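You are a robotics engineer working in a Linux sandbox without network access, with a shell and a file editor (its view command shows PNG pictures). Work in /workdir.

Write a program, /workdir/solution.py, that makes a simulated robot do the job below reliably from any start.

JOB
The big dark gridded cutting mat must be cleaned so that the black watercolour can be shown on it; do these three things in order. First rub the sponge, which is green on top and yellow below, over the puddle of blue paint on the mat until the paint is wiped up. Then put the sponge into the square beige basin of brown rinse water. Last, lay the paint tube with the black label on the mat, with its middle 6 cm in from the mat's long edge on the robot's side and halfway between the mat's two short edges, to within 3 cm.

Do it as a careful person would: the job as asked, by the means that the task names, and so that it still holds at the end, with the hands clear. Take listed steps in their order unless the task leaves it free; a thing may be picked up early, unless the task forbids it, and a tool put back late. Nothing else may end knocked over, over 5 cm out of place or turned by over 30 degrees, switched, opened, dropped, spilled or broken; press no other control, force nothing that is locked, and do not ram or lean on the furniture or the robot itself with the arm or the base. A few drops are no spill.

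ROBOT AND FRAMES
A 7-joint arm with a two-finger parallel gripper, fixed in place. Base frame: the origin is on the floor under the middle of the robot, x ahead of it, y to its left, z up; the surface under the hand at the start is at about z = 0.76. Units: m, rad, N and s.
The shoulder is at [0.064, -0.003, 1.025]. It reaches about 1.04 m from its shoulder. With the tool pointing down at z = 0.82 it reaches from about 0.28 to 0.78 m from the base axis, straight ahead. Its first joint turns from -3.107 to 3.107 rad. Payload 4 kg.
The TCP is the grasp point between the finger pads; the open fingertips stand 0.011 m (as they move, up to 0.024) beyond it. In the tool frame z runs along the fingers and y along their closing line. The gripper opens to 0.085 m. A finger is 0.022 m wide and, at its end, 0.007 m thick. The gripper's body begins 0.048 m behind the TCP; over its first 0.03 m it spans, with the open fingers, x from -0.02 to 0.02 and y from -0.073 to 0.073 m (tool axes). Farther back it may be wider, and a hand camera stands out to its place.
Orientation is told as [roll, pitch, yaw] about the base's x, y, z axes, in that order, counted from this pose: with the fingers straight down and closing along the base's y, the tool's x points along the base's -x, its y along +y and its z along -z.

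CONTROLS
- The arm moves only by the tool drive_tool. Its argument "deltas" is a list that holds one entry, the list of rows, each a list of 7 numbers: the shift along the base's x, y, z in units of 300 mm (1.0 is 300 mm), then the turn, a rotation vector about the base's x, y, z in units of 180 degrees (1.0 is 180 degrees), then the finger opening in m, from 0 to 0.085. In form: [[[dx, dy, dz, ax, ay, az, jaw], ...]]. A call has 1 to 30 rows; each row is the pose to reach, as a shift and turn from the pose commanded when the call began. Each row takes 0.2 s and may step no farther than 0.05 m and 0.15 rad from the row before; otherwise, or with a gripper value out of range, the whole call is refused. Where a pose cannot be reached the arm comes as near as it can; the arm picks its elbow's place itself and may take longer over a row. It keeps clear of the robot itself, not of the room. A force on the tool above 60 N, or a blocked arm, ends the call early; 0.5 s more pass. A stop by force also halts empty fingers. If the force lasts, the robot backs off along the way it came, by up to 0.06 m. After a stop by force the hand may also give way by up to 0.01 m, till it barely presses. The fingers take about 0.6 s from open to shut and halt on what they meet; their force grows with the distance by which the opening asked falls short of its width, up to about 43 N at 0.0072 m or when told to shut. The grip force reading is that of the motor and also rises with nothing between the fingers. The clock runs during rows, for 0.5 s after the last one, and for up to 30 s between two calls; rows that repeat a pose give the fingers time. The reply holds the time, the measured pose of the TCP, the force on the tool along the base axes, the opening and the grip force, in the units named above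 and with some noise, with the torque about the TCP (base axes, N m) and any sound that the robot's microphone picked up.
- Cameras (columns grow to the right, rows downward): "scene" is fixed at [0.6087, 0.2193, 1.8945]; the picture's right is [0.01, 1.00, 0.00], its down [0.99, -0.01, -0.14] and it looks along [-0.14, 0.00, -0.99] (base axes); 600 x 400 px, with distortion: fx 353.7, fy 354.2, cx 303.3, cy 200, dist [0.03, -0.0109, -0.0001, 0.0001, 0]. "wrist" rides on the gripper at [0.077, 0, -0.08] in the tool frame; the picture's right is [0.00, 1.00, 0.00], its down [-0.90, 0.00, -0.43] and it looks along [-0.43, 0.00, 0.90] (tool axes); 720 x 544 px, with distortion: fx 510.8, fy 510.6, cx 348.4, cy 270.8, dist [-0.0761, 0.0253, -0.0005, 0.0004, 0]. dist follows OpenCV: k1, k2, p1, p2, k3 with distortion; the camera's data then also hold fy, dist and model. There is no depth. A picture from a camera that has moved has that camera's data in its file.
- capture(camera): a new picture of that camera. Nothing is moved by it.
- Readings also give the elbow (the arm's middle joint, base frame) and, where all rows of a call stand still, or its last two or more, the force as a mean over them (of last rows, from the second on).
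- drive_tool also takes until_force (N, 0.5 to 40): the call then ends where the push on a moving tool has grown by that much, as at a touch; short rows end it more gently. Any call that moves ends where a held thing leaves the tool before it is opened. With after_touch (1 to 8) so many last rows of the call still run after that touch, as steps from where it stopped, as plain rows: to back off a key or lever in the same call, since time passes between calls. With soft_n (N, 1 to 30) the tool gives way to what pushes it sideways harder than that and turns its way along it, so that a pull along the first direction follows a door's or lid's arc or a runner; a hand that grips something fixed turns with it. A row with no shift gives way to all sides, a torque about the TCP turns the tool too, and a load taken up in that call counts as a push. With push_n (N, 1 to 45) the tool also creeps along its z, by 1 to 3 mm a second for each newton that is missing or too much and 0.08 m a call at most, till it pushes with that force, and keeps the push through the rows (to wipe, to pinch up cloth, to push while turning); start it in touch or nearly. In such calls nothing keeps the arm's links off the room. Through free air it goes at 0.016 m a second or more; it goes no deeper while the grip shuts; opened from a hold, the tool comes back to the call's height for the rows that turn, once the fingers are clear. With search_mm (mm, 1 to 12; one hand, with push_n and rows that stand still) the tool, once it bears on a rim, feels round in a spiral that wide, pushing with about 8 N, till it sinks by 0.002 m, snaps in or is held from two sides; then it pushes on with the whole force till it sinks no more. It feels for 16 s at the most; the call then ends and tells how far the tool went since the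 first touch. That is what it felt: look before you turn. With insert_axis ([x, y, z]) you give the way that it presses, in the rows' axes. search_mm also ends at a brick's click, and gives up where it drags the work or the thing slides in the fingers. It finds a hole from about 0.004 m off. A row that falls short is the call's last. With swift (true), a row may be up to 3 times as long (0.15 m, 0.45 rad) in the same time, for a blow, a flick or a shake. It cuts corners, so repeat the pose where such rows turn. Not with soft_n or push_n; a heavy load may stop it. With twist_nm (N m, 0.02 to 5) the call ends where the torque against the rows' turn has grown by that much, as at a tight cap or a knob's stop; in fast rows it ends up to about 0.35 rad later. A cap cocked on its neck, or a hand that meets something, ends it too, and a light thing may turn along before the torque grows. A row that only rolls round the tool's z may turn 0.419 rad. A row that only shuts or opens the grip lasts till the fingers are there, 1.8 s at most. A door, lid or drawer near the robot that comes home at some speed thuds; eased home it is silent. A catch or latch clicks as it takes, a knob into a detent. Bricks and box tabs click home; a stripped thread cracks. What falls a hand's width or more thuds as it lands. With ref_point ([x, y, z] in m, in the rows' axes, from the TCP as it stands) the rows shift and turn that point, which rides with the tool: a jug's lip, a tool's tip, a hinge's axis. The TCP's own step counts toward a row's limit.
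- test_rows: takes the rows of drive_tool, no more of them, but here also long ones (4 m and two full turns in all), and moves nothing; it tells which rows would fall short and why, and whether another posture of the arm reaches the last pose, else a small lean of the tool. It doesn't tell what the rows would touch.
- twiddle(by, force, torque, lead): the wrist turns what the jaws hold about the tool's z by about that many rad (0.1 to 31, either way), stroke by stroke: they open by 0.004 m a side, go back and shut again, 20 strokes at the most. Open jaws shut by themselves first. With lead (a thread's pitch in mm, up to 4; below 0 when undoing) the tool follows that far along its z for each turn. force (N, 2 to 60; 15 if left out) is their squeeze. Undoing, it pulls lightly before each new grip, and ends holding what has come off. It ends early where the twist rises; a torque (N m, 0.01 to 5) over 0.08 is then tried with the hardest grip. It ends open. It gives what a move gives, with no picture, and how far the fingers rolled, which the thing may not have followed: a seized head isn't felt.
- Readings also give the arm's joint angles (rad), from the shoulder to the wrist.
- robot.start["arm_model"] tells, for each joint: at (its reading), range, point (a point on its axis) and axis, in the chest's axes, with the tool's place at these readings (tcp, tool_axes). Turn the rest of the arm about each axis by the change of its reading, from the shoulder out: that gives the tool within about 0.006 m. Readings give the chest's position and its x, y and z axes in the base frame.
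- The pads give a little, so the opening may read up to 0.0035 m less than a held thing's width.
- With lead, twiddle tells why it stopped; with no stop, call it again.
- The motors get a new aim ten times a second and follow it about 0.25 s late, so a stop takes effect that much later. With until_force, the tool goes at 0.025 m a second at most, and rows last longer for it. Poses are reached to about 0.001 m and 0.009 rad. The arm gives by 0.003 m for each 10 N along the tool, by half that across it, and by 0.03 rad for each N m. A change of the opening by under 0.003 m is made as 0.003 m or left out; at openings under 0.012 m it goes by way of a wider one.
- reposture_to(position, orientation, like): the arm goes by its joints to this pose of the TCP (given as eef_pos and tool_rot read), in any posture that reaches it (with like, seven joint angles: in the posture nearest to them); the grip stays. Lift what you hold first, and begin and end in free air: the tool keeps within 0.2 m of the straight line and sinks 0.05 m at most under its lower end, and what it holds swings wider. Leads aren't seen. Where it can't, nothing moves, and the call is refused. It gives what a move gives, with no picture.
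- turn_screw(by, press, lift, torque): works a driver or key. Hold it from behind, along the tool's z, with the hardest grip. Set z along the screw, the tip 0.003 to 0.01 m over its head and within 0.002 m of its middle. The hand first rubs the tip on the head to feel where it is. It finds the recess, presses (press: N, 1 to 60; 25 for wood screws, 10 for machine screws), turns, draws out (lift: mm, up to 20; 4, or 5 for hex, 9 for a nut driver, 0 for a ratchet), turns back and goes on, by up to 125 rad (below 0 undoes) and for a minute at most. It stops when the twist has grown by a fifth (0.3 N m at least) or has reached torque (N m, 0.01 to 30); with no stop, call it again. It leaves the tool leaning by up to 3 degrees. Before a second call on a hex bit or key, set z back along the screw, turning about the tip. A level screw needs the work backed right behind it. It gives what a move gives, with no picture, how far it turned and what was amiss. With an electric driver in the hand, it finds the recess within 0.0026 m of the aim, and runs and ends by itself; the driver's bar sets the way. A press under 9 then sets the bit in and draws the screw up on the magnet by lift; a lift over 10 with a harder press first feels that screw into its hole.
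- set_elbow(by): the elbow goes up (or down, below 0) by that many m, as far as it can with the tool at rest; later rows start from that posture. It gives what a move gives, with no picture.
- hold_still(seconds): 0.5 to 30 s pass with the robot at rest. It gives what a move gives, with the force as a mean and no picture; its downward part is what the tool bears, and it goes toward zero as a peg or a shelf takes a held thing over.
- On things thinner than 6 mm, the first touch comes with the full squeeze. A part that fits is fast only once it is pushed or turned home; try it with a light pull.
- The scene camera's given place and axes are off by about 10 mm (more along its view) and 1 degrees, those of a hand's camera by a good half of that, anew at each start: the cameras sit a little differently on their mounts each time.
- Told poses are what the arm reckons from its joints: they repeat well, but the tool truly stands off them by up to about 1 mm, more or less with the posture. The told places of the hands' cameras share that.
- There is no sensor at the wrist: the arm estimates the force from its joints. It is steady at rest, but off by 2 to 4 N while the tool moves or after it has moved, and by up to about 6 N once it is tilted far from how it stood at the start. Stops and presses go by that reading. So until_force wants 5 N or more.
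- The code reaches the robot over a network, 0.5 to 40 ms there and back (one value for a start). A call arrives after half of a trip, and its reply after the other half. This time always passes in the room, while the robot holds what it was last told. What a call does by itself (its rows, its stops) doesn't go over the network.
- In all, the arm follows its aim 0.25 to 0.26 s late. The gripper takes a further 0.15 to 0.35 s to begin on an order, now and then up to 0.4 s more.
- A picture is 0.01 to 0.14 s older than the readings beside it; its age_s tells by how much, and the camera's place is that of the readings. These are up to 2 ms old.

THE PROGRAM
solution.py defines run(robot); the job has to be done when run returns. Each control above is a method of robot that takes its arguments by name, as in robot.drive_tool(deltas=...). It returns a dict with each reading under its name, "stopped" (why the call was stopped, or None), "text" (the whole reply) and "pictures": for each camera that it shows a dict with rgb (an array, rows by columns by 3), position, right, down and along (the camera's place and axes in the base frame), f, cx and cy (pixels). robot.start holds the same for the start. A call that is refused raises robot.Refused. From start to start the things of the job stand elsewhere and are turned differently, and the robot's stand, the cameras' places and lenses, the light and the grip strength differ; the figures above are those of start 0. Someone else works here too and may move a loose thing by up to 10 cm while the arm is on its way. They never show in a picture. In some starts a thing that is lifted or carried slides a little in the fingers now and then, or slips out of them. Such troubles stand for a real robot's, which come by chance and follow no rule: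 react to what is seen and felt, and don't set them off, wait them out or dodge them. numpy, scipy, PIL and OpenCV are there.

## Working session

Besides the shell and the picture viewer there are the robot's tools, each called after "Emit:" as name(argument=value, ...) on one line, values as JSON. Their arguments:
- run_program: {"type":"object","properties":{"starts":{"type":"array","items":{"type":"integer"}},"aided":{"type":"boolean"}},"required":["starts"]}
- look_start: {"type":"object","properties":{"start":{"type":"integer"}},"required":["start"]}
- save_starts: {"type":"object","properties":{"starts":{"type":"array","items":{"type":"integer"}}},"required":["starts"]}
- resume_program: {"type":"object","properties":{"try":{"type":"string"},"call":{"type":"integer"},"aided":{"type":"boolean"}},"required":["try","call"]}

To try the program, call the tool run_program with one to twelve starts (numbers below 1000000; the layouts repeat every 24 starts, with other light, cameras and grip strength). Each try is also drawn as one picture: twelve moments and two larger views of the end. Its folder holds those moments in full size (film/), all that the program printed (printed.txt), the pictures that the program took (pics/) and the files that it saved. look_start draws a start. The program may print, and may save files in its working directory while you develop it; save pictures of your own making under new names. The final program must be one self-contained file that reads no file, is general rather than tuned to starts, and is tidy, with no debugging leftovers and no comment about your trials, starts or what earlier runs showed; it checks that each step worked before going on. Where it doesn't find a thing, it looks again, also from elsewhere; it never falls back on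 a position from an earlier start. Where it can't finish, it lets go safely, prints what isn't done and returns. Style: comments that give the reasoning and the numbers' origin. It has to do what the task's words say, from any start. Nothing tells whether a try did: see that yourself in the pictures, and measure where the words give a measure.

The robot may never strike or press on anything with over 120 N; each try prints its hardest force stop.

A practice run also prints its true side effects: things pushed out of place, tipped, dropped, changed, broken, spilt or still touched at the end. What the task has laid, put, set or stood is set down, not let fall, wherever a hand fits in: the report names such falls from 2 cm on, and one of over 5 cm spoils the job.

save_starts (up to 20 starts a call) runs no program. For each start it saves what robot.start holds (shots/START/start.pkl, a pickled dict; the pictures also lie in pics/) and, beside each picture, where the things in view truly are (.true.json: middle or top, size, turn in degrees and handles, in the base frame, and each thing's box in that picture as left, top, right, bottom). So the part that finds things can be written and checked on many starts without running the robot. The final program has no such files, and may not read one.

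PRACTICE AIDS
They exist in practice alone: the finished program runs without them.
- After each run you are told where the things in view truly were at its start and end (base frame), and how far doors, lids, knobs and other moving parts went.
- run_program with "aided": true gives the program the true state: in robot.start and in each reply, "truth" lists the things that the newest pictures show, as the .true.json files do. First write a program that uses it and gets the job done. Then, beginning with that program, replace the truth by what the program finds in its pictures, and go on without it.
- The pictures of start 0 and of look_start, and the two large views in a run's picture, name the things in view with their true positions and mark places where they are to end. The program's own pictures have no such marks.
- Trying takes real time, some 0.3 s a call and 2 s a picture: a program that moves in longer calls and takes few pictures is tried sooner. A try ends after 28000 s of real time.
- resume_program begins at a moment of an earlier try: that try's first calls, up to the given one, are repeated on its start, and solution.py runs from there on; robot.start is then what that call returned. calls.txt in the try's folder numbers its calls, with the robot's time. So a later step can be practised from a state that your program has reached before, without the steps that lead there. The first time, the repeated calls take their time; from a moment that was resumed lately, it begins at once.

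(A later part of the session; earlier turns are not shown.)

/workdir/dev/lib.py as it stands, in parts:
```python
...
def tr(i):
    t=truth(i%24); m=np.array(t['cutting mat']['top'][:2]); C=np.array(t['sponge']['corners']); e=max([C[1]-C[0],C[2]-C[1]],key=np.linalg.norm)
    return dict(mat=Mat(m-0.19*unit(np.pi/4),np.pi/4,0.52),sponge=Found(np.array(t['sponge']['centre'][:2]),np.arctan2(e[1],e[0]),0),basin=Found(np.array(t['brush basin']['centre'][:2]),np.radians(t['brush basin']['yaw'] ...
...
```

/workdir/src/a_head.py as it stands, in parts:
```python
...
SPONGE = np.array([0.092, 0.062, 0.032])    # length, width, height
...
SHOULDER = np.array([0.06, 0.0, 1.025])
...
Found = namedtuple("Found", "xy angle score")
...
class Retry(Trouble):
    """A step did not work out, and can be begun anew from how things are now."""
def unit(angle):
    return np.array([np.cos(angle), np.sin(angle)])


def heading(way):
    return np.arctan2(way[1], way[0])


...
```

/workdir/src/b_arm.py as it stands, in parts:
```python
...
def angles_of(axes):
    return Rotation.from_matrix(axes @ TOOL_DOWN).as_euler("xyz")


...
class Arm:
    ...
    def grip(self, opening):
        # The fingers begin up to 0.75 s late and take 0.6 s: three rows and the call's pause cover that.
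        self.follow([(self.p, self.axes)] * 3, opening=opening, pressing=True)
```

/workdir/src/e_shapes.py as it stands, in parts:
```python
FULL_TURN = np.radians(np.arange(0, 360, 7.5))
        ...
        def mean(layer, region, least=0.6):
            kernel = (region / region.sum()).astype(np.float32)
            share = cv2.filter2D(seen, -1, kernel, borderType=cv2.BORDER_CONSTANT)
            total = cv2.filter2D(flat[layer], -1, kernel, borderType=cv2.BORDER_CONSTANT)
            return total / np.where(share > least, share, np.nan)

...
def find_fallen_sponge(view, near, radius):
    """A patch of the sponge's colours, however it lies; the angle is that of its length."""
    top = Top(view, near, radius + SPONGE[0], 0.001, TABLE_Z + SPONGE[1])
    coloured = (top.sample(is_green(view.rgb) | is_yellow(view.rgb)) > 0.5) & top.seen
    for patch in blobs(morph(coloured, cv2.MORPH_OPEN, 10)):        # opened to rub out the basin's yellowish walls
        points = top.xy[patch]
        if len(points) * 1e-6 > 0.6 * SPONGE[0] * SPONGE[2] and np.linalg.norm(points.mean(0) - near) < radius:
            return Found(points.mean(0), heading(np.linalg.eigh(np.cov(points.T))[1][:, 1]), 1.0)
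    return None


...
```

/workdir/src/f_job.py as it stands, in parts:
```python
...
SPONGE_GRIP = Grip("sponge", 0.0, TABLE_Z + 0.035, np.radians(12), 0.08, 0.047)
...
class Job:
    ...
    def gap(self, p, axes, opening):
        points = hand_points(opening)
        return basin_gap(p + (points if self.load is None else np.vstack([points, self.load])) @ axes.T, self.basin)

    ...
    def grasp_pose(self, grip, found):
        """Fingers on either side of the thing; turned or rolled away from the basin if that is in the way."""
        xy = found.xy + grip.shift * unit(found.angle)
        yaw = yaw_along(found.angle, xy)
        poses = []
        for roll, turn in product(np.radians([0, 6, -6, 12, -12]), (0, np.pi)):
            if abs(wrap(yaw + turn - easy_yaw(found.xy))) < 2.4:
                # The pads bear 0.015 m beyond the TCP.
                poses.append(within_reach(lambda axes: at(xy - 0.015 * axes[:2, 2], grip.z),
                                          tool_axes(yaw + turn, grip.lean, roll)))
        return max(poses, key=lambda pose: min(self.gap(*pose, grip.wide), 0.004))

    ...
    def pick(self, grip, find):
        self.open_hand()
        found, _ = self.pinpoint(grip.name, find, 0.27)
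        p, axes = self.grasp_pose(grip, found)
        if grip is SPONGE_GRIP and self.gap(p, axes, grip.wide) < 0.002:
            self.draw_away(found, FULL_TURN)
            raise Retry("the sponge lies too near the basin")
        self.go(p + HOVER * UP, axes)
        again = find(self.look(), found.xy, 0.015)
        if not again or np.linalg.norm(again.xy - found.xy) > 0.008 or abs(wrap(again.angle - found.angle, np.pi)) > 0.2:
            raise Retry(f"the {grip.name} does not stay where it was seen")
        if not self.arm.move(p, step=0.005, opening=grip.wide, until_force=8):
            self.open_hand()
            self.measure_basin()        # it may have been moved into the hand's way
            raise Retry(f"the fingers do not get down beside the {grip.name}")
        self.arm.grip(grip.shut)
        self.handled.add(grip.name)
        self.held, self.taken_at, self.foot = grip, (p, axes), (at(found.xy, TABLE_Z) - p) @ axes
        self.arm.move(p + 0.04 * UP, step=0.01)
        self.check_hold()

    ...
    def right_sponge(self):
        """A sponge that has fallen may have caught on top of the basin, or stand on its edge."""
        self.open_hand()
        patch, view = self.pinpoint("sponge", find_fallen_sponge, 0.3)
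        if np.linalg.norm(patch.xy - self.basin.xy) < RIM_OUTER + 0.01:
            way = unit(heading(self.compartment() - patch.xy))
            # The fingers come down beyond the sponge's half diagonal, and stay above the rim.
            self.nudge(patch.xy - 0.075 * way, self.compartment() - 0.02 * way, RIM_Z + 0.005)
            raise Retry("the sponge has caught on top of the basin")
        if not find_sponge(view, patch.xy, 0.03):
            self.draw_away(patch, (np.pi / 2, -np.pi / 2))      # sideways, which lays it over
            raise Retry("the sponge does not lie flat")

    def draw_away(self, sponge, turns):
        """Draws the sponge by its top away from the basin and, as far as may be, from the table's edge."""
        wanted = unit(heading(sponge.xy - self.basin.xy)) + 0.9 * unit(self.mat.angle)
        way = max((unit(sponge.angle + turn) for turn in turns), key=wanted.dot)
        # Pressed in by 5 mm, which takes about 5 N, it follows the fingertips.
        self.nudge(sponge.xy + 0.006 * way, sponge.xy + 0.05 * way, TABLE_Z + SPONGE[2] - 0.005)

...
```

View /workdir/dev/m1.png

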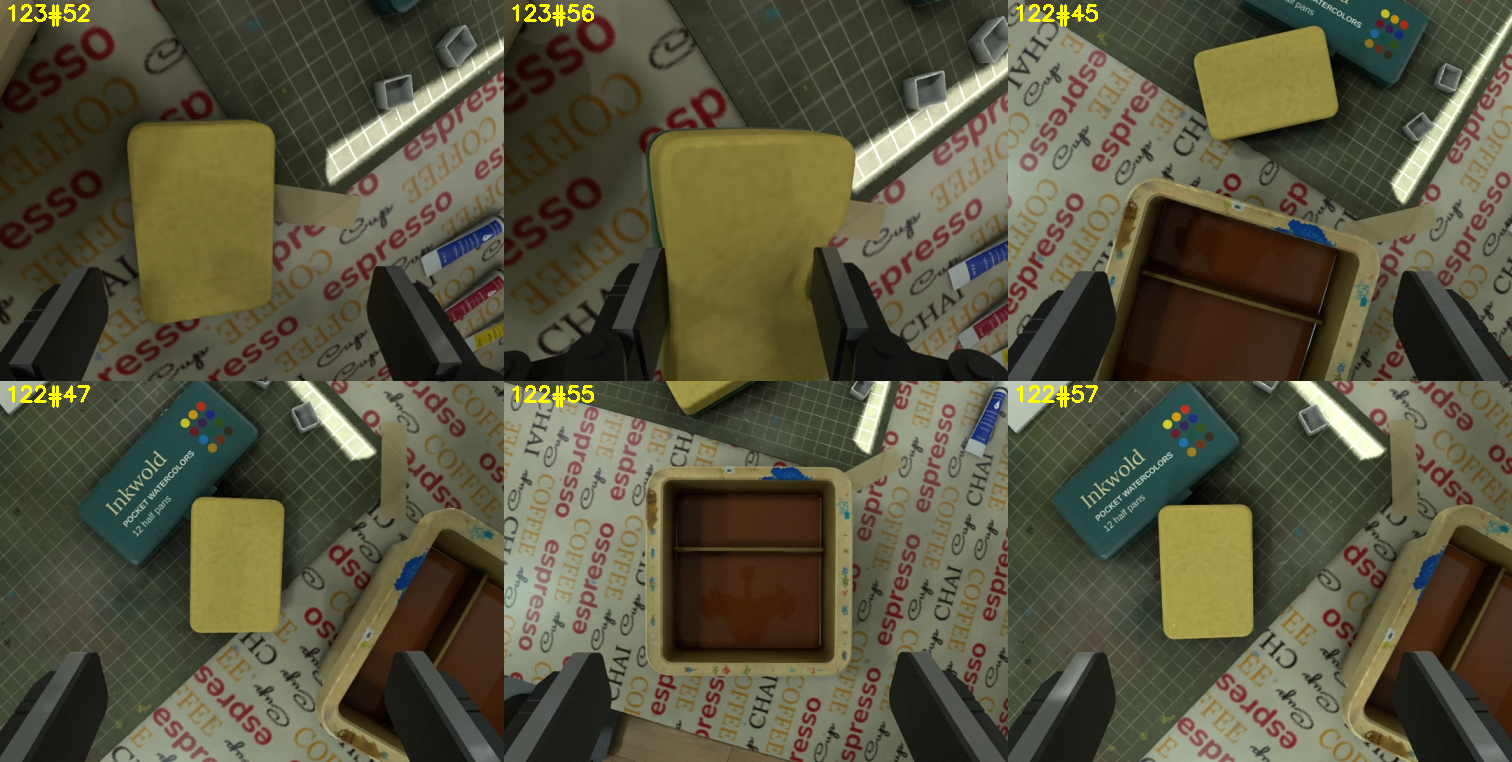

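```bash
cd /workdir && for r in runs/026* runs/023*; do grep -h -m1 "grasp_pose sponge" $r/log.txt $r/printed.txt 2>/dev/null | head -1 | sed 's/.*-> //'; done | tr '\n' ' '; python3 - <<'E'
def sub(f,a,b,n=1):
    s=open(f).read(); assert s.count(a)>=1,(f,a); assert n==0 or s.count(a)==n,(f,a,s.count(a)); open(f,'w').write(s.replace(a,b))
Ee,F='src/e_shapes.py','src/f_job.py'
sub(Ee,'''    """A patch of the sponge's colours, however it lies; the angle is that of its length."""''','''    """A patch of the sponge's colours, however it lies; the angle is its length's, the score its width."""''')
sub(Ee,'''            return Found(points.mean(0), heading(np.linalg.eigh(np.cov(points.T))[1][:, 1]), 1.0)''',
'''            across, along = np.linalg.eigh(np.cov(points.T))[1].T
            return Found(points.mean(0), heading(along), np.ptp(points @ across))''')
sub(F,'''            self.draw_away(patch, (np.pi / 2, -np.pi / 2))      # sideways, which lays it over
''','''            standing = patch.score < SPONGE[1:].mean()      # if so, it falls over when drawn sideways
            self.draw_away(patch, (np.pi / 2, -np.pi / 2) if standing else FULL_TURN)
''')
sub(F,'''        """A sponge that has fallen may have caught on top of the basin, or stand on its edge."""''','''        """A sponge that has fallen may have caught on top of the basin, lean on something or stand on edge."""''')
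sub(F,'''        """Draws the sponge by its top away from the basin and, as far as may be, from the table's edge."""
        wanted = unit(heading(sponge.xy - self.basin.xy)) + 0.9 * unit(self.mat.angle)
''','''        """Draws the sponge by its top away from the basin and toward the puddle's place, where there is room."""
        wanted = unit(heading(sponge.xy - self.basin.xy)) + unit(heading(self.puddle.mean(0) - sponge.xy))
''')
sub(F,'''        if grip is SPONGE_GRIP and self.gap(p, axes, grip.wide) < 0.002:
            self.draw_away(found, FULL_TURN)
            raise Retry("the sponge lies too near the basin")
''','''        # In fingers that are rolled by more than about 10 degrees, the sponge sits askew.
        if grip is SPONGE_GRIP and (self.gap(p, axes, grip.wide) < 0.002 or abs(angles_of(axes)[0]) > np.radians(10)):
            self.draw_away(found, FULL_TURN)
            raise Retry("the sponge lies where it cannot be gripped")
''')
sub(F,"np.radians([0, 6, -6, 12, -12])","np.radians([0, 6, -6])")
E
cd dev && python3 - <<'E'
from lib import *
# grip rolls that sponges all over the near table would need
j=Job.__new__(Job); j.load=None; j.basin=Found(np.array([5.,5.]),0,0)
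for r in (0.24,0.27,0.3,0.33,0.36,0.4,0.7,0.75,0.78,0.8):
    print(r,[np.round(np.degrees(angles_of(j.grasp_pose(SPONGE_GRIP,Found(SHOULDER[:2]+r*unit(0.8),0.8+a,0))[1])[:2])).astype(int).tolist() for a in (0,0.8,1.57)])
print(sorted(round(float(np.linalg.norm(tr(i)['sponge'].xy-SHOULDER[:2])),2) for i in range(14)))
print(sorted(round(float(np.linalg.norm(tr(i)['sponge'].xy-tr(i)['basin'].xy)),2) for i in range(14)))
E
```

```text
([0.4005, 0.3533, 0.795], rly[0, 12, 164])  [0.0s] ([0.5579, 0.2962, 0.795], rly[0, 12, -127])  [0.0s] ([0.4191, 0.2716, 0.795], rly[0, 12, -102])  [0.0s] ([0.5453, 0.292, 0.795], rly[0, 12, -60])  [0.0s] ([0.3224, 0.3204, 0.795], rly[0, 12, -147])  [0.0s] ([0.4634, 0.287, 0.795], rly[0, 12, -132])  [0.0s] ([0.365, 0.2183, 0.795], rly[0, 12, -144])  [0.0s] ([0.2449, 0.3026, 0.795], rly[0, 12, -165])  [0.0s] ([0.4311, 0.3615, 0.795], rly[0, 12, 163])  [0.0s] ([0.5375, 0.3116, 0.795], rly[0, 12, -78])  [0.0s] ([0.242, 0.2838, 0.795], rly[0, 12, 150])  [0.0s] ([0.2135, 0.3152, 0.795], rly[0, 12, -153])  [0.0s] ([0.2127, 0.315, 0.795], rly[0, 12, -153])  [0.0s] ([0.4231, 0.2813, 0.795], rly[0, 12, 134])  [0.0s] ([0.1964, 0.3931, 0.795], rly[0, 12, -21])  [0.0s] ([0.4006, 0.3528, 0.795], rly[0, 12, 164])  [0.0s] ([0.5584, 0.2969, 0.795], rly[0, 12, -128])  [0.0s] ([0.4196, 0.2723, 0.795], rly[0, 12, -102])  [0.0s] ([0.5451, 0.2941, 0.795], rly[0, 12, -60])  [0.0s] ([0.3233, 0.32, 0.795], rly[0, 12, -147])  [0.0s] 0.24 [[0, -4], [-8, 4], [-2, 12]]
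0.27 [[0, 2], [-4, 8], [0, 12]]
0.3 [[0, 7], [-1, 11], [0, 12]]
0.33 [[0, 12], [0, 12], [0, 12]]
0.36 [[0, 12], [0, 12], [0, 12]]
0.4 [[0, 12], [0, 12], [0, 12]]
0.7 [[0, 12], [0, 12], [0, 12]]
0.75 [[0, 12], [0, 12], [8, 12]]
0.78 [[0, 13], [4, 15], [13, 12]]
0.8 [[0, 16], [6, 17], [17, 11]]
[0.34, 0.35, 0.36, 0.38, 0.42, 0.42, 0.45, 0.46, 0.49, 0.5, 0.52, 0.57, 0.57, 0.58]
[0.2, 0.2, 0.2, 0.21, 0.21, 0.25, 0.26, 0.27, 0.31, 0.36, 0.39, 0.42, 0.44, 0.5]
```

```bash
cd /workdir && cat dev/build.sh && wc -l src/* && cat src/a_head.py src/b_arm.py src/c_view.py
```

```text
cd /workdir; cat src/[a-y]_*.py $1 > solution.py; python3 -m py_compile solution.py && rm -rf __pycache__
   78 src/a_head.py
  142 src/b_arm.py
  123 src/c_view.py
  106 src/d_find.py
  174 src/e_shapes.py
  491 src/f_job.py
 1114 total
"""Wipe the blue paint off the cutting mat, put the sponge in the basin, lay the black tube on the mat.

The scene camera is a few centimetres off at the table, so it only tells where to look. All that
is gripped or measured is seen by the hand camera, whose mount is first calibrated on the table's
print. Things can be moved or can slip, so each one is looked at again just before it is touched,
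and each step is checked in a picture afterwards.
"""
from collections import namedtuple
from contextlib import suppress
from copy import copy
from itertools import chain, product

import cv2
import numpy as np
from scipy.optimize import least_squares
from scipy.spatial import cKDTree
from scipy.spatial.transform import Rotation

TABLE_Z = 0.76                  # given with the job
MAT_Z = TABLE_Z + 0.002
GOAL_INSET = 0.06               # given with the job

# Sizes of the things (m), measured in calibrated top views.
MAT_LENGTH, MAT_WIDTH = 1.04, 0.46
SPONGE = np.array([0.092, 0.062, 0.032])    # length, width, height
RIM_Z = TABLE_Z + 0.080
RIM_OUTER = 0.080               # half side of the basin
RIM_INNER = (0.069, 0.065)      # half sides of its opening: across and along the divider
DIVIDER_X = 0.0185              # from the basin's middle; the large compartment is on the other side
DIVIDER_Z = TABLE_Z + 0.058
WATER_Z = TABLE_Z + 0.040
TUBE_Z = TABLE_Z + 0.008        # height of a lying tube's outline

# The arm, from its joint model: the wrist is 0.31 m behind the TCP and gets 0.244 to 0.735 m from
# the shoulder. Both ends are avoided, as the arm moves and feels poorly there.
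SHOULDER = np.array([0.06, 0.0, 1.025])
HAND_LENGTH = 0.31
WRIST_RANGE = (0.27, 0.715)
OPEN = 0.085
UP = np.array([0.0, 0.0, 1.0])
TOOL_DOWN = np.diag([-1.0, 1.0, -1.0])
TRAVEL_Z = RIM_Z + 0.07         # TCP height at which the hand and what it holds clear the basin

Found = namedtuple("Found", "xy angle score")


class Trouble(Exception):
    """A step cannot be finished."""


class Retry(Trouble):
    """A step did not work out, and can be begun anew from how things are now."""


def unit(angle):
    return np.array([np.cos(angle), np.sin(angle)])


def heading(way):
    return np.arctan2(way[1], way[0])


def at(xy, z):
    return np.array([xy[0], xy[1], z], float)


def wrap(angle, period=2 * np.pi):
    return (angle + period / 2) % period - period / 2


def turn_by(rotvec):
    return Rotation.from_rotvec(rotvec).as_matrix()


def rotvec_of(matrix):
    return Rotation.from_matrix(matrix).as_rotvec()


# ---------------------------------------------------------------------------------- the hand

def azimuth(p):
    return heading(p[:2] - SHOULDER[:2])


def easy_yaw(p):
    """The yaw that has the last joint in mid range at p: the camera is then on the far side."""
    return azimuth(p) - np.pi


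def yaw_along(angle, p):
    """Of the two yaws that put the fingers on either side of a line, the easier one."""
    return easy_yaw(p) + wrap(angle - easy_yaw(p), np.pi)


def tool_axes(yaw, lean, roll=0.0):
    """Lean tips the fingers to the camera's side and keeps their ends level; roll tips them sideways."""
    return Rotation.from_euler("xyz", [roll, lean, yaw]).as_matrix() @ TOOL_DOWN


def angles_of(axes):
    return Rotation.from_matrix(axes @ TOOL_DOWN).as_euler("xyz")


def wrist_distance(p, axes):
    return np.linalg.norm(p - HAND_LENGTH * axes[:, 2] - SHOULDER)


def within_reach(place, axes):
    """Tips the tool outward or inward, as little as needed to reach place(axes)."""
    for _ in range(60):
        p = place(axes)
        distance = wrist_distance(p, axes)
        if WRIST_RANGE[0] <= distance <= WRIST_RANGE[1]:
            break
        outward = at(unit(azimuth(p) - np.pi / 2), 0) * (1 if distance > WRIST_RANGE[1] else -1)
        axes = turn_by(outward * np.radians(1)) @ axes
    return place(axes), axes


def tip_depth(opening):
    """How far the fingertips stand beyond the TCP: they swing on an arc, from 0.024 to 0.011 m."""
    return np.interp(opening, [0, 0.03, 0.05, 0.07, OPEN], [0.024, 0.023, 0.021, 0.016, 0.011])


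def box_points(x, y, z, n=2):
    return np.stack(np.meshgrid(*(np.linspace(a, b, n) for a, b in (x, y, z))), -1).reshape(-1, 3)


def finger_boxes(opening):
    """Tip, finger and knuckle on each side, as ranges in tool axes (from the hand's side view)."""
    tip, inner = tip_depth(opening), opening / 2
    return [((-half, half), (side * inner, side * (inner + thick)), (tip - near, tip - far))
            for side in (-1, 1)
            for half, thick, near, far in ((0.011, 0.007, 0.0, 0.006), (0.011, 0.0125, 0.006, 0.04),
                                           (0.018, 0.030, 0.04, 0.06))]


def hand_points(opening):
    """Points all over the fingers, the gripper's body and the camera, in tool axes."""
    body = ((-0.02, 0.02), (-0.073, 0.073), (-0.048, -0.11))
    camera = ((0.04, 0.10), (-0.025, 0.025), (-0.065, -0.11))
    return np.vstack([box_points(*b, 5) for b in finger_boxes(opening)]
                     + [box_points(*b, 12) for b in (body, camera)])


def steps_through(poses, step):
    """Poses along the straight lines between (position, axes) poses, each within one row of the last."""
    rows = []
    for (p0, axes0), (p1, axes1) in zip(poses, poses[1:]):
        # The yaw is counted from the easy one, so a turn never runs over the last joint's end.
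        a0, a1 = angles_of(axes0), angles_of(axes1)
        for a, p in ((a0, p0), (a1, p1)):
            a[2] = easy_yaw(p) + wrap(a[2] - easy_yaw(p))
        n = int(max(np.linalg.norm(p1 - p0) / step, np.abs(a1 - a0).sum() / 0.14)) + 1     # a row may turn 0.15 rad
        for share in np.arange(1, n + 1) / n:
            roll, lean, yaw = a0 + share * (a1 - a0)
            rows.append((p0 + share * (p1 - p0), tool_axes(yaw, lean, roll)))
    return rows


class Arm:
    """Moves the tool through poses in the base frame, and keeps track of the commanded pose."""

    def __init__(self, robot):
        self.robot = robot
        self.reading = robot.start
        self.opening = OPEN
        self.p, self.axes = self.measured()

    def measured(self):
        roll, lean, yaw = self.reading["tool_rot"]
        return np.array(self.reading["eef_pos"], float), tool_axes(yaw, lean, roll)

    def reposture(self, p, axes):
        """Goes to a pose with the elbow up and the rolling joints in mid range; False if refused."""
        angles = angles_of(axes)
        like = [azimuth(p), 0.4, 0.0, 1.5, 0.0, 1.0, wrap(angles[2] - easy_yaw(p))]
        try:
            self.reading = self.robot.reposture_to(position=p.tolist(), orientation=angles.tolist(),
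                                                   like=[float(q) for q in like])
        except self.robot.Refused:
            return False
        self.p, self.axes = self.measured()
        return True

    def follow(self, poses, step=0.04, opening=None, pressing=False, **options):
        """Goes through (position, axes) poses in straight lines; False if it was stopped."""
        self.opening = self.opening if opening is None else opening
        rows = steps_through([(self.p, self.axes)] + poses, step)
        for first in range(0, len(rows), 30):
            part = rows[first:first + 30]
            deltas = [np.r_[(p - self.p) / 0.3, rotvec_of(axes @ self.axes.T) / np.pi, self.opening].tolist()
                      for p, axes in part]
            self.reading = self.robot.drive_tool(deltas=[deltas], **options)
            self.p, self.axes = part[-1]
            # A pressing tool lags by what the arm gives; else a lag means that the command was cut short.
            lag = np.linalg.norm(self.measured()[0] - self.p)
            if self.reading["stopped"] or lag > (0.012 if pressing else 0.003):
                self.p, self.axes = self.measured()
            if self.reading["stopped"]:
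                return False
        return True

    def move(self, p, axes=None, **options):
        return self.follow([(np.asarray(p, float), self.axes if axes is None else axes)], **options)

    def rise(self, z, step=0.03):
        if self.p[2] < z - 0.002:
            self.move(*within_reach(lambda _: at(self.p, z), self.axes), step=step)

    def way_to(self, p, axes, height):
        """The poses that lead up to `height`, over and down."""
        return [within_reach(lambda _: at(q, height), a)
                for q, a in ((self.p, self.axes), (p, axes)) if q[2] < height - 0.002] + [(p, axes)]

    def grip(self, opening):
        # The fingers begin up to 0.75 s late and take 0.6 s: three rows and the call's pause cover that.
        self.follow([(self.p, self.axes)] * 3, opening=opening, pressing=True)


# ---------------------------------------------------------------------------------- pictures

class View:
    """A picture with its camera. `solids` are the corners of what the hand has in the way."""

    def __init__(self, picture, mount=np.zeros(6), cast=1.0, solids=()):
        self.rgb = (cv2.GaussianBlur(np.asarray(picture["rgb"], np.float32), (0, 0), 0.8) + 1) / np.float32(cast)
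        self.focal = np.array([picture["f"], picture.get("fy", picture["f"])])
        self.middle = np.array([picture["cx"], picture["cy"]])
        self.dist = np.array(picture.get("dist", np.zeros(5)), float)
        self.told_place = np.array(picture["position"], float)
        told = np.array([picture[name] for name in ("right", "down", "along")], float).T
        self.told_axes = Rotation.from_matrix(told).as_matrix()
        self.solids = solids
        self.remount(mount)

    def remount(self, mount):
        """mount: the camera's true shift and turn from the told pose, in its own axes."""
        self.place = self.told_place + self.told_axes @ mount[:3]
        self.axes = self.told_axes @ turn_by(mount[3:6])

    def pixels(self, points):
        """Columns and rows of points; what is far outside the view stays outside the picture."""
        local = (points - self.place) @ self.axes
        x, y = (np.clip(local[..., i] / np.maximum(local[..., 2], 1e-3), -1.3, 1.3) for i in (0, 1))
        k1, k2, p1, p2, k3 = self.dist
        r2 = x * x + y * y
        gain = 1 + r2 * (k1 + r2 * (k2 + r2 * k3))
        bent = np.stack([x * gain + 2 * p1 * x * y + p2 * (r2 + 2 * x * x),
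                         y * gain + 2 * p2 * x * y + p1 * (r2 + 2 * y * y)], -1)
        return (bent * self.focal + self.middle).astype(np.float32)

    def hit(self, rays, z):
        """Where rays, given in the camera's axes, meet the level z."""
        rays = rays @ self.axes.T
        return (self.place + rays * ((z - self.place[2]) / rays[..., 2:]))[..., :2]

    def centre(self):
        return self.hit(UP, TABLE_Z)

    def clear(self):
        """1 where the picture shows the room, 0 where the hand or its load hides it."""
        hidden = np.zeros(self.rgb.shape[:2], np.uint8)
        for corners in self.solids:
            cv2.fillConvexPoly(hidden, cv2.convexHull(self.pixels(corners).astype(np.int32)), 1)
        return 1.0 - cv2.dilate(hidden, disc(12)).astype(np.float32)


class Top:
    """A view laid flat on the level z: columns run along `angle`, rows at right angles to its left."""

    def __init__(self, view, centre, half, step, z=TABLE_Z, angle=0.0):
        nx, ny = np.ceil(np.broadcast_to(half, 2) / step).astype(int)
        self.x, self.y = np.meshgrid(np.arange(-nx, nx + 1) * step, np.arange(-ny, ny + 1) * step)
        self.xy = centre + self.x[..., None] * unit(angle) + self.y[..., None] * unit(angle + np.pi / 2)
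        self.map = view.pixels(np.dstack([self.xy, np.full_like(self.x, z)]))
        self.seen = self.sample(view.clear()) > 0.99

    def sample(self, image):
        return cv2.remap(image.astype(np.float32), self.map, None, cv2.INTER_LINEAR)


def disc(radius):
    return cv2.getStructuringElement(cv2.MORPH_ELLIPSE, (2 * radius + 1, 2 * radius + 1))


def morph(image, operation, radius):
    return cv2.morphologyEx(image.astype(np.uint8 if image.dtype == bool else np.float32), operation, disc(radius))


def blobs(mask):
    """The mask's connected parts, the largest first."""
    _, labels, stats, _ = cv2.connectedComponentsWithStats(mask.astype(np.uint8))
    return [labels == k + 1 for k in np.argsort(-stats[1:, cv2.CC_STAT_AREA])[:12]]


def match_prints(first, second, reach):
    """Pairs of rays to the same marks on the table, which the views place up to `reach` mm apart."""
    middle = (first.centre() + second.centre()) / 2
    tops = [Top(view, middle, 0.28, 0.001) for view in (first, second)]
    a, b = (top.sample(view.rgb.mean(2)) for top, view in zip(tops, (first, second)))
    half = 14
    wide = half + reach
    usable = cv2.erode((tops[0].seen & tops[1].seen).astype(np.uint8), np.ones((2 * half + 1,) * 2))
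    usable[np.maximum(abs(tops[0].x), abs(tops[0].y)) > 0.278 - wide * 0.001] = 0
    corners = cv2.goodFeaturesToTrack(a, 100, 0.03, 12, mask=usable, blockSize=7)
    pairs = []
    for x, y in [] if corners is None else corners[:, 0].astype(int):
        score = cv2.matchTemplate(b[y - wide:y + wide + 1, x - wide:x + wide + 1],
                                  a[y - half:y + half + 1, x - half:x + half + 1], cv2.TM_CCOEFF_NORMED)
        j, i = np.unravel_index(score.argmax(), score.shape)
        if score[j, i] > 0.8 and 0 < i < 2 * reach and 0 < j < 2 * reach:
            shift = [k - reach + (low - high) / (2 * (low - 2 * peak + high) - 1e-9)
                     for k, (low, peak, high) in ((i, score[j, i - 1:i + 2]), (j, score[j - 1:j + 2, i]))]
            pairs.append([at(tops[0].xy[y, x], TABLE_Z), at(tops[0].xy[y, x] + np.array(shift) * 0.001, TABLE_Z)])
    pairs = np.reshape(pairs, (-1, 2, 3))
    return [(pairs[:, k] - view.place) @ view.axes for k, view in enumerate((first, second))]


def calibrate(views):
    """The mount that makes the views agree on the table, and the number of marks that agree to 1.5 mm."""
    spread = np.array([0.006, 0.006, 0.012, 0.01, 0.01, 0.01])     # the mount's stated errors
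    mount, gap = np.zeros(6), np.zeros(0)
    for view in views:
        view.remount(mount)
    for reach, tolerances in ((26, (0.02, 0.008, 0.003, 0.0015)), (5, (0.0015, 0.001))):
        pairs = [(a, b, *match_prints(a, b, reach)) for k, a in enumerate(views) for b in views[:k]
                 if np.linalg.norm(a.centre() - b.centre()) < 0.3]

        def gaps(trial):
            for view in views:
                view.remount(trial)
            return np.vstack([np.zeros((0, 2))] + [a.hit(ra, TABLE_Z) - b.hit(rb, TABLE_Z) for a, b, ra, rb in pairs])

        # Marks on raised or moved things disagree for good, and lose their weight step by step.
        for tolerance in tolerances:
            weight = 1 / (1 + (gaps(mount) ** 2).sum(1, keepdims=True) / tolerance ** 2)
            mount = least_squares(lambda m: np.r_[(gaps(m) * weight).ravel() / 0.002, m / spread],
                                  mount, x_scale=spread).x
        gap = np.linalg.norm(gaps(mount), axis=1)
    return mount, int((gap < 0.0015).sum())
```

```bash
cd /workdir && cat src/d_find.py src/e_shapes.py
```

```text
# ---------------------------------------------------------------------------------- finding things
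# Colours are told by their ratios, which shadows leave alone. With the camera's cast taken out,
# red/green and blue/green are, to about 0.04: sponge's top 0.5, 0.61; its underside 1.09, 0.49; the
# sponge once the rinse water has dyed it 1.23, 0.78; cloth 1.02, 0.85; basin 1.09, 0.70; water over
# 1.55, under 0.62; paint 0.66, over 2. The limits lie between these.

MAT_COLOUR = np.array([0.95, 1.0, 0.77])


def ratios(rgb):
    return rgb[..., 0] / np.maximum(rgb[..., 1], 1), rgb[..., 2] / np.maximum(rgb[..., 1], 1)


def is_green(rgb):
    red, blue = ratios(rgb)
    return (red < 0.72) & (blue < 0.85)


def is_yellow(rgb):
    red, blue = ratios(rgb)
    return (red < 1.25) & (blue < 0.56) & ~is_green(rgb)


def is_soaked(rgb):
    red, blue = ratios(rgb)
    return (red > 1.11) & (red < 1.42) & (blue > 0.67)


def is_water(rgb):
    red, blue = ratios(rgb)
    return (red > 1.45) & (blue < 0.8)


def is_paint(rgb):
    red, blue = ratios(rgb)
    return (blue > 1.25) & (blue > 1.3 * red)


def fit_line(points, tolerance):
    """The line through most of the points: its direction and those points."""
    best = np.zeros(len(points), bool)
    for a, b in points[np.random.default_rng(0).integers(len(points), size=(300, 2))]:
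        if np.linalg.norm(b - a) > 0.03:
            on = abs((points - a) @ unit(heading(b - a) + np.pi / 2)) < tolerance
            best = on if on.sum() > best.sum() else best
    points = points[best]
    return (np.linalg.svd(points - points.mean(0), full_matrices=False)[2][0] if len(points) > 1 else unit(0)), points


class Mat(namedtuple("Mat", "middle angle half")):
    """The mat's long edge on the robot's side: its middle, the way in from it, and half its length."""

    @classmethod
    def from_edge(cls, direction, points):
        angle = heading(direction) + np.pi / 2
        angle += np.pi if unit(angle) @ (points.mean(0) - SHOULDER[:2]) < 0 else 0
        offsets = (points - points.mean(0)) @ direction
        return cls(points.mean(0) + direction * (offsets.min() + offsets.max()) / 2, wrap(angle), np.ptp(offsets) / 2)

    def point(self, along, inward):
        return self.middle + along * unit(self.angle + np.pi / 2) + inward * unit(self.angle)

    def local(self, xy):
        return (xy - self.middle) @ unit(self.angle + np.pi / 2), (xy - self.middle) @ unit(self.angle)


def colour_cast(view, mat):
    """How the light and the camera tint things, from the colour that they give the mat."""
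    top = Top(view, mat.point(0, 0.07), (0.06, 0.2), 0.002, angle=mat.angle)
    colour = np.median(top.sample(view.rgb)[top.seen], 0)
    return colour / colour[1] / MAT_COLOUR


def band_mean(image, first, last):
    """For each pixel, the mean of the pixels first..last columns to its right."""
    reach = max(abs(first), abs(last))
    kernel = np.zeros((1, 2 * reach + 1), np.float32)
    kernel[0, reach + first:reach + last + 1] = 1 / (last - first + 1)
    return cv2.filter2D(image.astype(np.float32), -1, kernel, borderType=cv2.BORDER_CONSTANT)


def rough_mat(view):
    """The longest line with printed cloth on the robot's side and darker plain olive beyond."""
    step = 0.005
    red = ratios(view.rgb)[0]
    printed = cv2.blur(abs(red - cv2.blur(red, (7, 7))), (7, 7)) > 0.025
    smooth = cv2.medianBlur(view.rgb, 5)
    red, blue = ratios(smooth)
    olive = (red > 0.7) & (red < 1.15) & (blue < 0.87) & ~printed
    layers = np.dstack([np.log(smooth.mean(2)), printed, olive])
    best, found = 0.25, None        # a quarter of a metre of edge at the least
    for angle in azimuth(view.centre()) + np.radians(np.arange(-90, 91, 2)):
        top = Top(view, view.centre(), 0.75, step, angle=angle)
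        light, cloth, plain = np.moveaxis(top.sample(layers), 2, 0)
        fall = band_mean(light, -4, -1) - band_mean(light, 1, 4)
        edge = np.clip(fall / 0.5, 0, 1) * band_mean(cloth, -8, -2) * band_mean(plain, 4, 14)
        away = top.xy - SHOULDER[:2]
        edge *= (away @ unit(angle) > 0) & (np.linalg.norm(away, axis=2) < 0.9)     # ahead, and in reach
        column = edge.sum(0).argmax()
        if edge[:, column].sum() * step > best:
            best = edge[:, column].sum() * step
            points = top.xy[cv2.medianBlur(edge[:, column], 5).ravel() > 0.3, column]
            found = Mat.from_edge(unit(angle + np.pi / 2), points)
    return found


FULL_TURN = np.radians(np.arange(0, 360, 7.5))
HALF_TURN = FULL_TURN[:24]


def fit_shape(view, layers, rate, z, size, turns, near, radius):
    """The best place and turn, within `radius` of `near`, of a shape up to `size` from its middle.

    rate(x, y, mean) scores all places at once. x and y are coordinates in the shape, and
    mean(layer, region) is a layer's mean over the visible part of a region: NaN if too little shows.
    """
    best = Found(np.array(near, float), 0.0, -np.inf)
    coarse = max(size / 26, 0.0015)
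    for step, radius, angles in ((coarse, radius, turns), (0.0007, 2 * coarse, np.radians(np.arange(-6, 6.1, 1.5)))):
        top = Top(view, best.xy, radius + size, step, z)
        seen = top.seen.astype(np.float32)
        flat = [top.sample(layer) * seen for layer in layers]
        span = np.arange(-int(size / step), int(size / step) + 1) * step
        gx, gy = np.meshgrid(span, span)

        def mean(layer, region, least=0.6):
            kernel = (region / region.sum()).astype(np.float32)
            share = cv2.filter2D(seen, -1, kernel, borderType=cv2.BORDER_CONSTANT)
            total = cv2.filter2D(flat[layer], -1, kernel, borderType=cv2.BORDER_CONSTANT)
            return total / np.where(share > least, share, np.nan)

        angles, best = best.angle + angles, best._replace(score=-np.inf)
        for angle in angles:
            c, s = unit(angle)
            score = rate(gx * c + gy * s, gy * c - gx * s, mean)
            score[np.isnan(score) | (np.hypot(top.x, top.y) > radius)] = -np.inf
            k = np.unravel_index(score.argmax(), score.shape)
            if score[k] > best.score:
                best = Found(top.xy[k], angle, float(score[k]))
        if best.score == -np.inf:
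            break
    return best


def rectangle(x, y, half_x, half_y, grow=0.0):
    return (abs(x) <= half_x + grow) & (abs(y) <= half_y + grow)


def frame(x, y, half_x, half_y, inner, outer):
    return rectangle(x, y, half_x, half_y, outer) & ~rectangle(x, y, half_x, half_y, inner)


def find_sponge(view, near, radius):
    """A rectangle of the sponge's size, green or (turned over) yellow; the angle is its long side's."""
    half = SPONGE[:2] / 2

    def rate(x, y, mean):
        return mean(0, rectangle(x, y, *half), 0.7) - mean(0, frame(x, y, *half, 0, 0.008), 0.5)

    for colour in (is_green, is_yellow):
        found = fit_shape(view, [colour(view.rgb)], rate, TABLE_Z + SPONGE[2], 0.068, HALF_TURN, near, radius)
        if found.score > 0.75:      # the sponge scores 0.8 to 0.95, as its corners are round
            return found
    return None


def find_fallen_sponge(view, near, radius):
    """A patch of the sponge's colours, however it lies; the angle is its length's, the score its width."""
    top = Top(view, near, radius + SPONGE[0], 0.001, TABLE_Z + SPONGE[1])
    coloured = (top.sample(is_green(view.rgb) | is_yellow(view.rgb)) > 0.5) & top.seen
    for patch in blobs(morph(coloured, cv2.MORPH_OPEN, 10)):        # opened to rub out the basin's yellowish walls
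        points = top.xy[patch]
        if len(points) * 1e-6 > 0.6 * SPONGE[0] * SPONGE[2] and np.linalg.norm(points.mean(0) - near) < radius:
            across, along = np.linalg.eigh(np.cov(points.T))[1].T
            return Found(points.mean(0), heading(along), np.ptp(points @ across))
    return None


def find_basin(view, near, radius, turns=HALF_TURN):
    """A light rim round a dark inside with brown water in it; the angle is that of one of its sides."""
    light = np.log(np.minimum(view.rgb.mean(2), 160))       # capped, as the water may glare
    water = is_water(view.rgb)

    def rate(x, y, mean):
        step = mean(0, frame(x, y, *RIM_INNER, 0, 0.007), 0.3) - mean(0, frame(x, y, *RIM_INNER, -0.006, 0), 0.3)
        return step * np.clip(mean(1, rectangle(x, y, *RIM_INNER), 0.15) / 0.25, 0, 1)

    found = fit_shape(view, [light, water], rate, RIM_Z, 0.105, turns, near, radius)
    return found if found.score > 0.5 else None


def find_divider(view, basin):
    """The direction from the basin's middle to its divider, whose top is a thin light line in the water."""
    lines = []
    for angle in basin.angle + np.arange(4) * np.pi / 2:
        top = Top(view, basin.xy + DIVIDER_X * unit(angle), (0.012, 0.055), 0.0007, DIVIDER_Z, angle)
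        green = top.sample(np.log(view.rgb[..., 1]))
        ridge = np.minimum(green - band_mean(green, -8, -5), green - band_mean(green, 5, 8))
        ridge = np.clip(ridge, 0, 0.7)[top.seen.all(1)][:, 10:-10]
        lines.append((ridge.mean(0).max() if len(ridge) > 15 else 0.0, angle))
    (second, _), (first, angle) = sorted(lines)[-2:]
    return wrap(angle) if first > 0.15 and first > 2 * second else None


def sponge_in_basin(view, basin):
    """Whether a wet sponge shows inside the rim; even on end it shows a third of its top's area."""
    top = Top(view, basin.xy, RIM_INNER, 0.001, WATER_Z + 0.01, basin.angle)
    soaked = morph((top.sample(is_soaked(view.rgb)) > 0.5) & top.seen, cv2.MORPH_OPEN, 6)
    return soaked.sum() * 1e-6 > 0.3 * SPONGE[0] * SPONGE[1]


def find_tube(view, near, radius):
    """A black label between a white crimp and a white cap; the angle points at the cap."""
    dark = np.log(morph(view.rgb.max(2), cv2.MORPH_OPEN, 3))        # opened to rub out the lettering
    white = np.log(view.rgb.min(2))

    def rate(x, y, mean):
        # The tube is 0.078 m long and narrows from 0.019 m at the crimp to 0.012 m at the cap.
        label = np.maximum(mean(0, rectangle(x + 0.0125, y, 0.0115, 0.007)),
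                           mean(0, rectangle(x - 0.0115, y, 0.0125, 0.0055)))
        ends = np.minimum(mean(1, rectangle(x + 0.0315, y, 0.0045, 0.0085)),
                          mean(1, rectangle(x - 0.0345, y, 0.0045, 0.005)))
        sides = np.minimum(*(mean(0, rectangle(x, y - side, 0.022, 0.002)) for side in (-0.012, 0.012)))
        return ends - label + np.minimum(sides - label - 0.5, 0) + 0.3 * np.minimum(sides - label, 1.5)

    found = fit_shape(view, [dark, white], rate, TUBE_Z, 0.043, FULL_TURN, near, radius)
    return found if found.score > 1.15 else None        # the tube scores over 1.5, print and clutter under 0.9


def find_white_tube(view, near, radius):
    """A tube that is lighter and bluer than the cloth all along; a dark ring at its neck tells the cap's end."""
    blue = view.rgb[..., 2]
    white = np.log(blue) + 3 * np.minimum(np.log(blue / view.rgb[..., :2].max(2)), 0.15)
    plain = morph(white, cv2.MORPH_CLOSE, 7)        # closed to rub out the cloth's print

    def rate(x, y, mean):
        body = [mean(0, rectangle(x - middle, y, *half))
                for middle, *half in ((-0.029, 0.008, 0.0075), (-0.008, 0.012, 0.005), (0.02, 0.016, 0.003))]
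        around = [mean(0, region) for side in (-1, 1) for region in (rectangle(x, y - side * 0.015, 0.035, 0.002),
                                                                     rectangle(x - side * 0.046, y, 0.003, 0.009))]
        neck = mean(1, rectangle(x - 0.034, y, 0.003, 0.004)) - mean(1, rectangle(x - 0.027, y, 0.0015, 0.004))
        return np.min(body, 0) - np.max(around, 0) + 0.3 * np.minimum(neck - 0.3, 0)

    found = fit_shape(view, [plain, white], rate, TUBE_Z, 0.05, FULL_TURN, near, radius)
    return found if found.score > 0.33 else None        # a tube scores about 0.55, bare cloth under 0.3


def find_paint(view, mat, near, radius):
    """A grid of square millimetres, and those of them that show paint on the mat."""
    top = Top(view, near, radius, 0.001, MAT_Z)
    along, inward = mat.local(top.xy)
    on_mat = (abs(along) < mat.half) & (inward > 0) & (inward < MAT_WIDTH)
    return top, (top.sample(is_paint(view.rgb)) > 0.5) & top.seen & on_mat


def find_puddle(view, mat):
    """The points of the largest patch of paint, if it is a puddle and all of it is in view."""
    top, paint = find_paint(view, mat, view.centre(), 0.3)
    for patch in blobs(morph(paint, cv2.MORPH_CLOSE, 4))[:1]:
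        if patch.sum() > 500 and top.seen[morph(patch, cv2.MORPH_DILATE, 5) > 0].all():
            return top.xy[patch]
    return None


def edge_points(view, start, angle, depth, width):
    """Where lighter cloth ends and the dark mat begins, on lines along `angle` round `start`."""
    top = Top(view, start, (depth + 0.03, width), 0.001, MAT_Z, angle)
    if not top.seen.any():
        return np.zeros((0, 2))
    light = np.maximum(top.sample(view.rgb.mean(2)), 1)
    dark, bright = np.percentile(light[top.seen], [20, 80])
    light[morph(light > 1.4 * bright, cv2.MORPH_DILATE, 2) > 0] = dark      # a streak of sun is no cloth
    # The median takes out the mat's grid and the closing the cloth's print.
    light = np.log(morph(cv2.medianBlur(light, 5), cv2.MORPH_CLOSE, 5))
    fall = np.minimum(band_mean(light, -4, -1) - band_mean(light, 1, 4),
                      band_mean(light, -20, -1) - band_mean(light, 1, 20))
    fall[band_mean(top.seen, -21, 21) < 0.999] = 0
    rows = np.arange(0, len(fall), 3)
    columns = fall[rows].argmax(1)
    return top.xy[rows, columns][fall[rows, columns] > 0.4]
```

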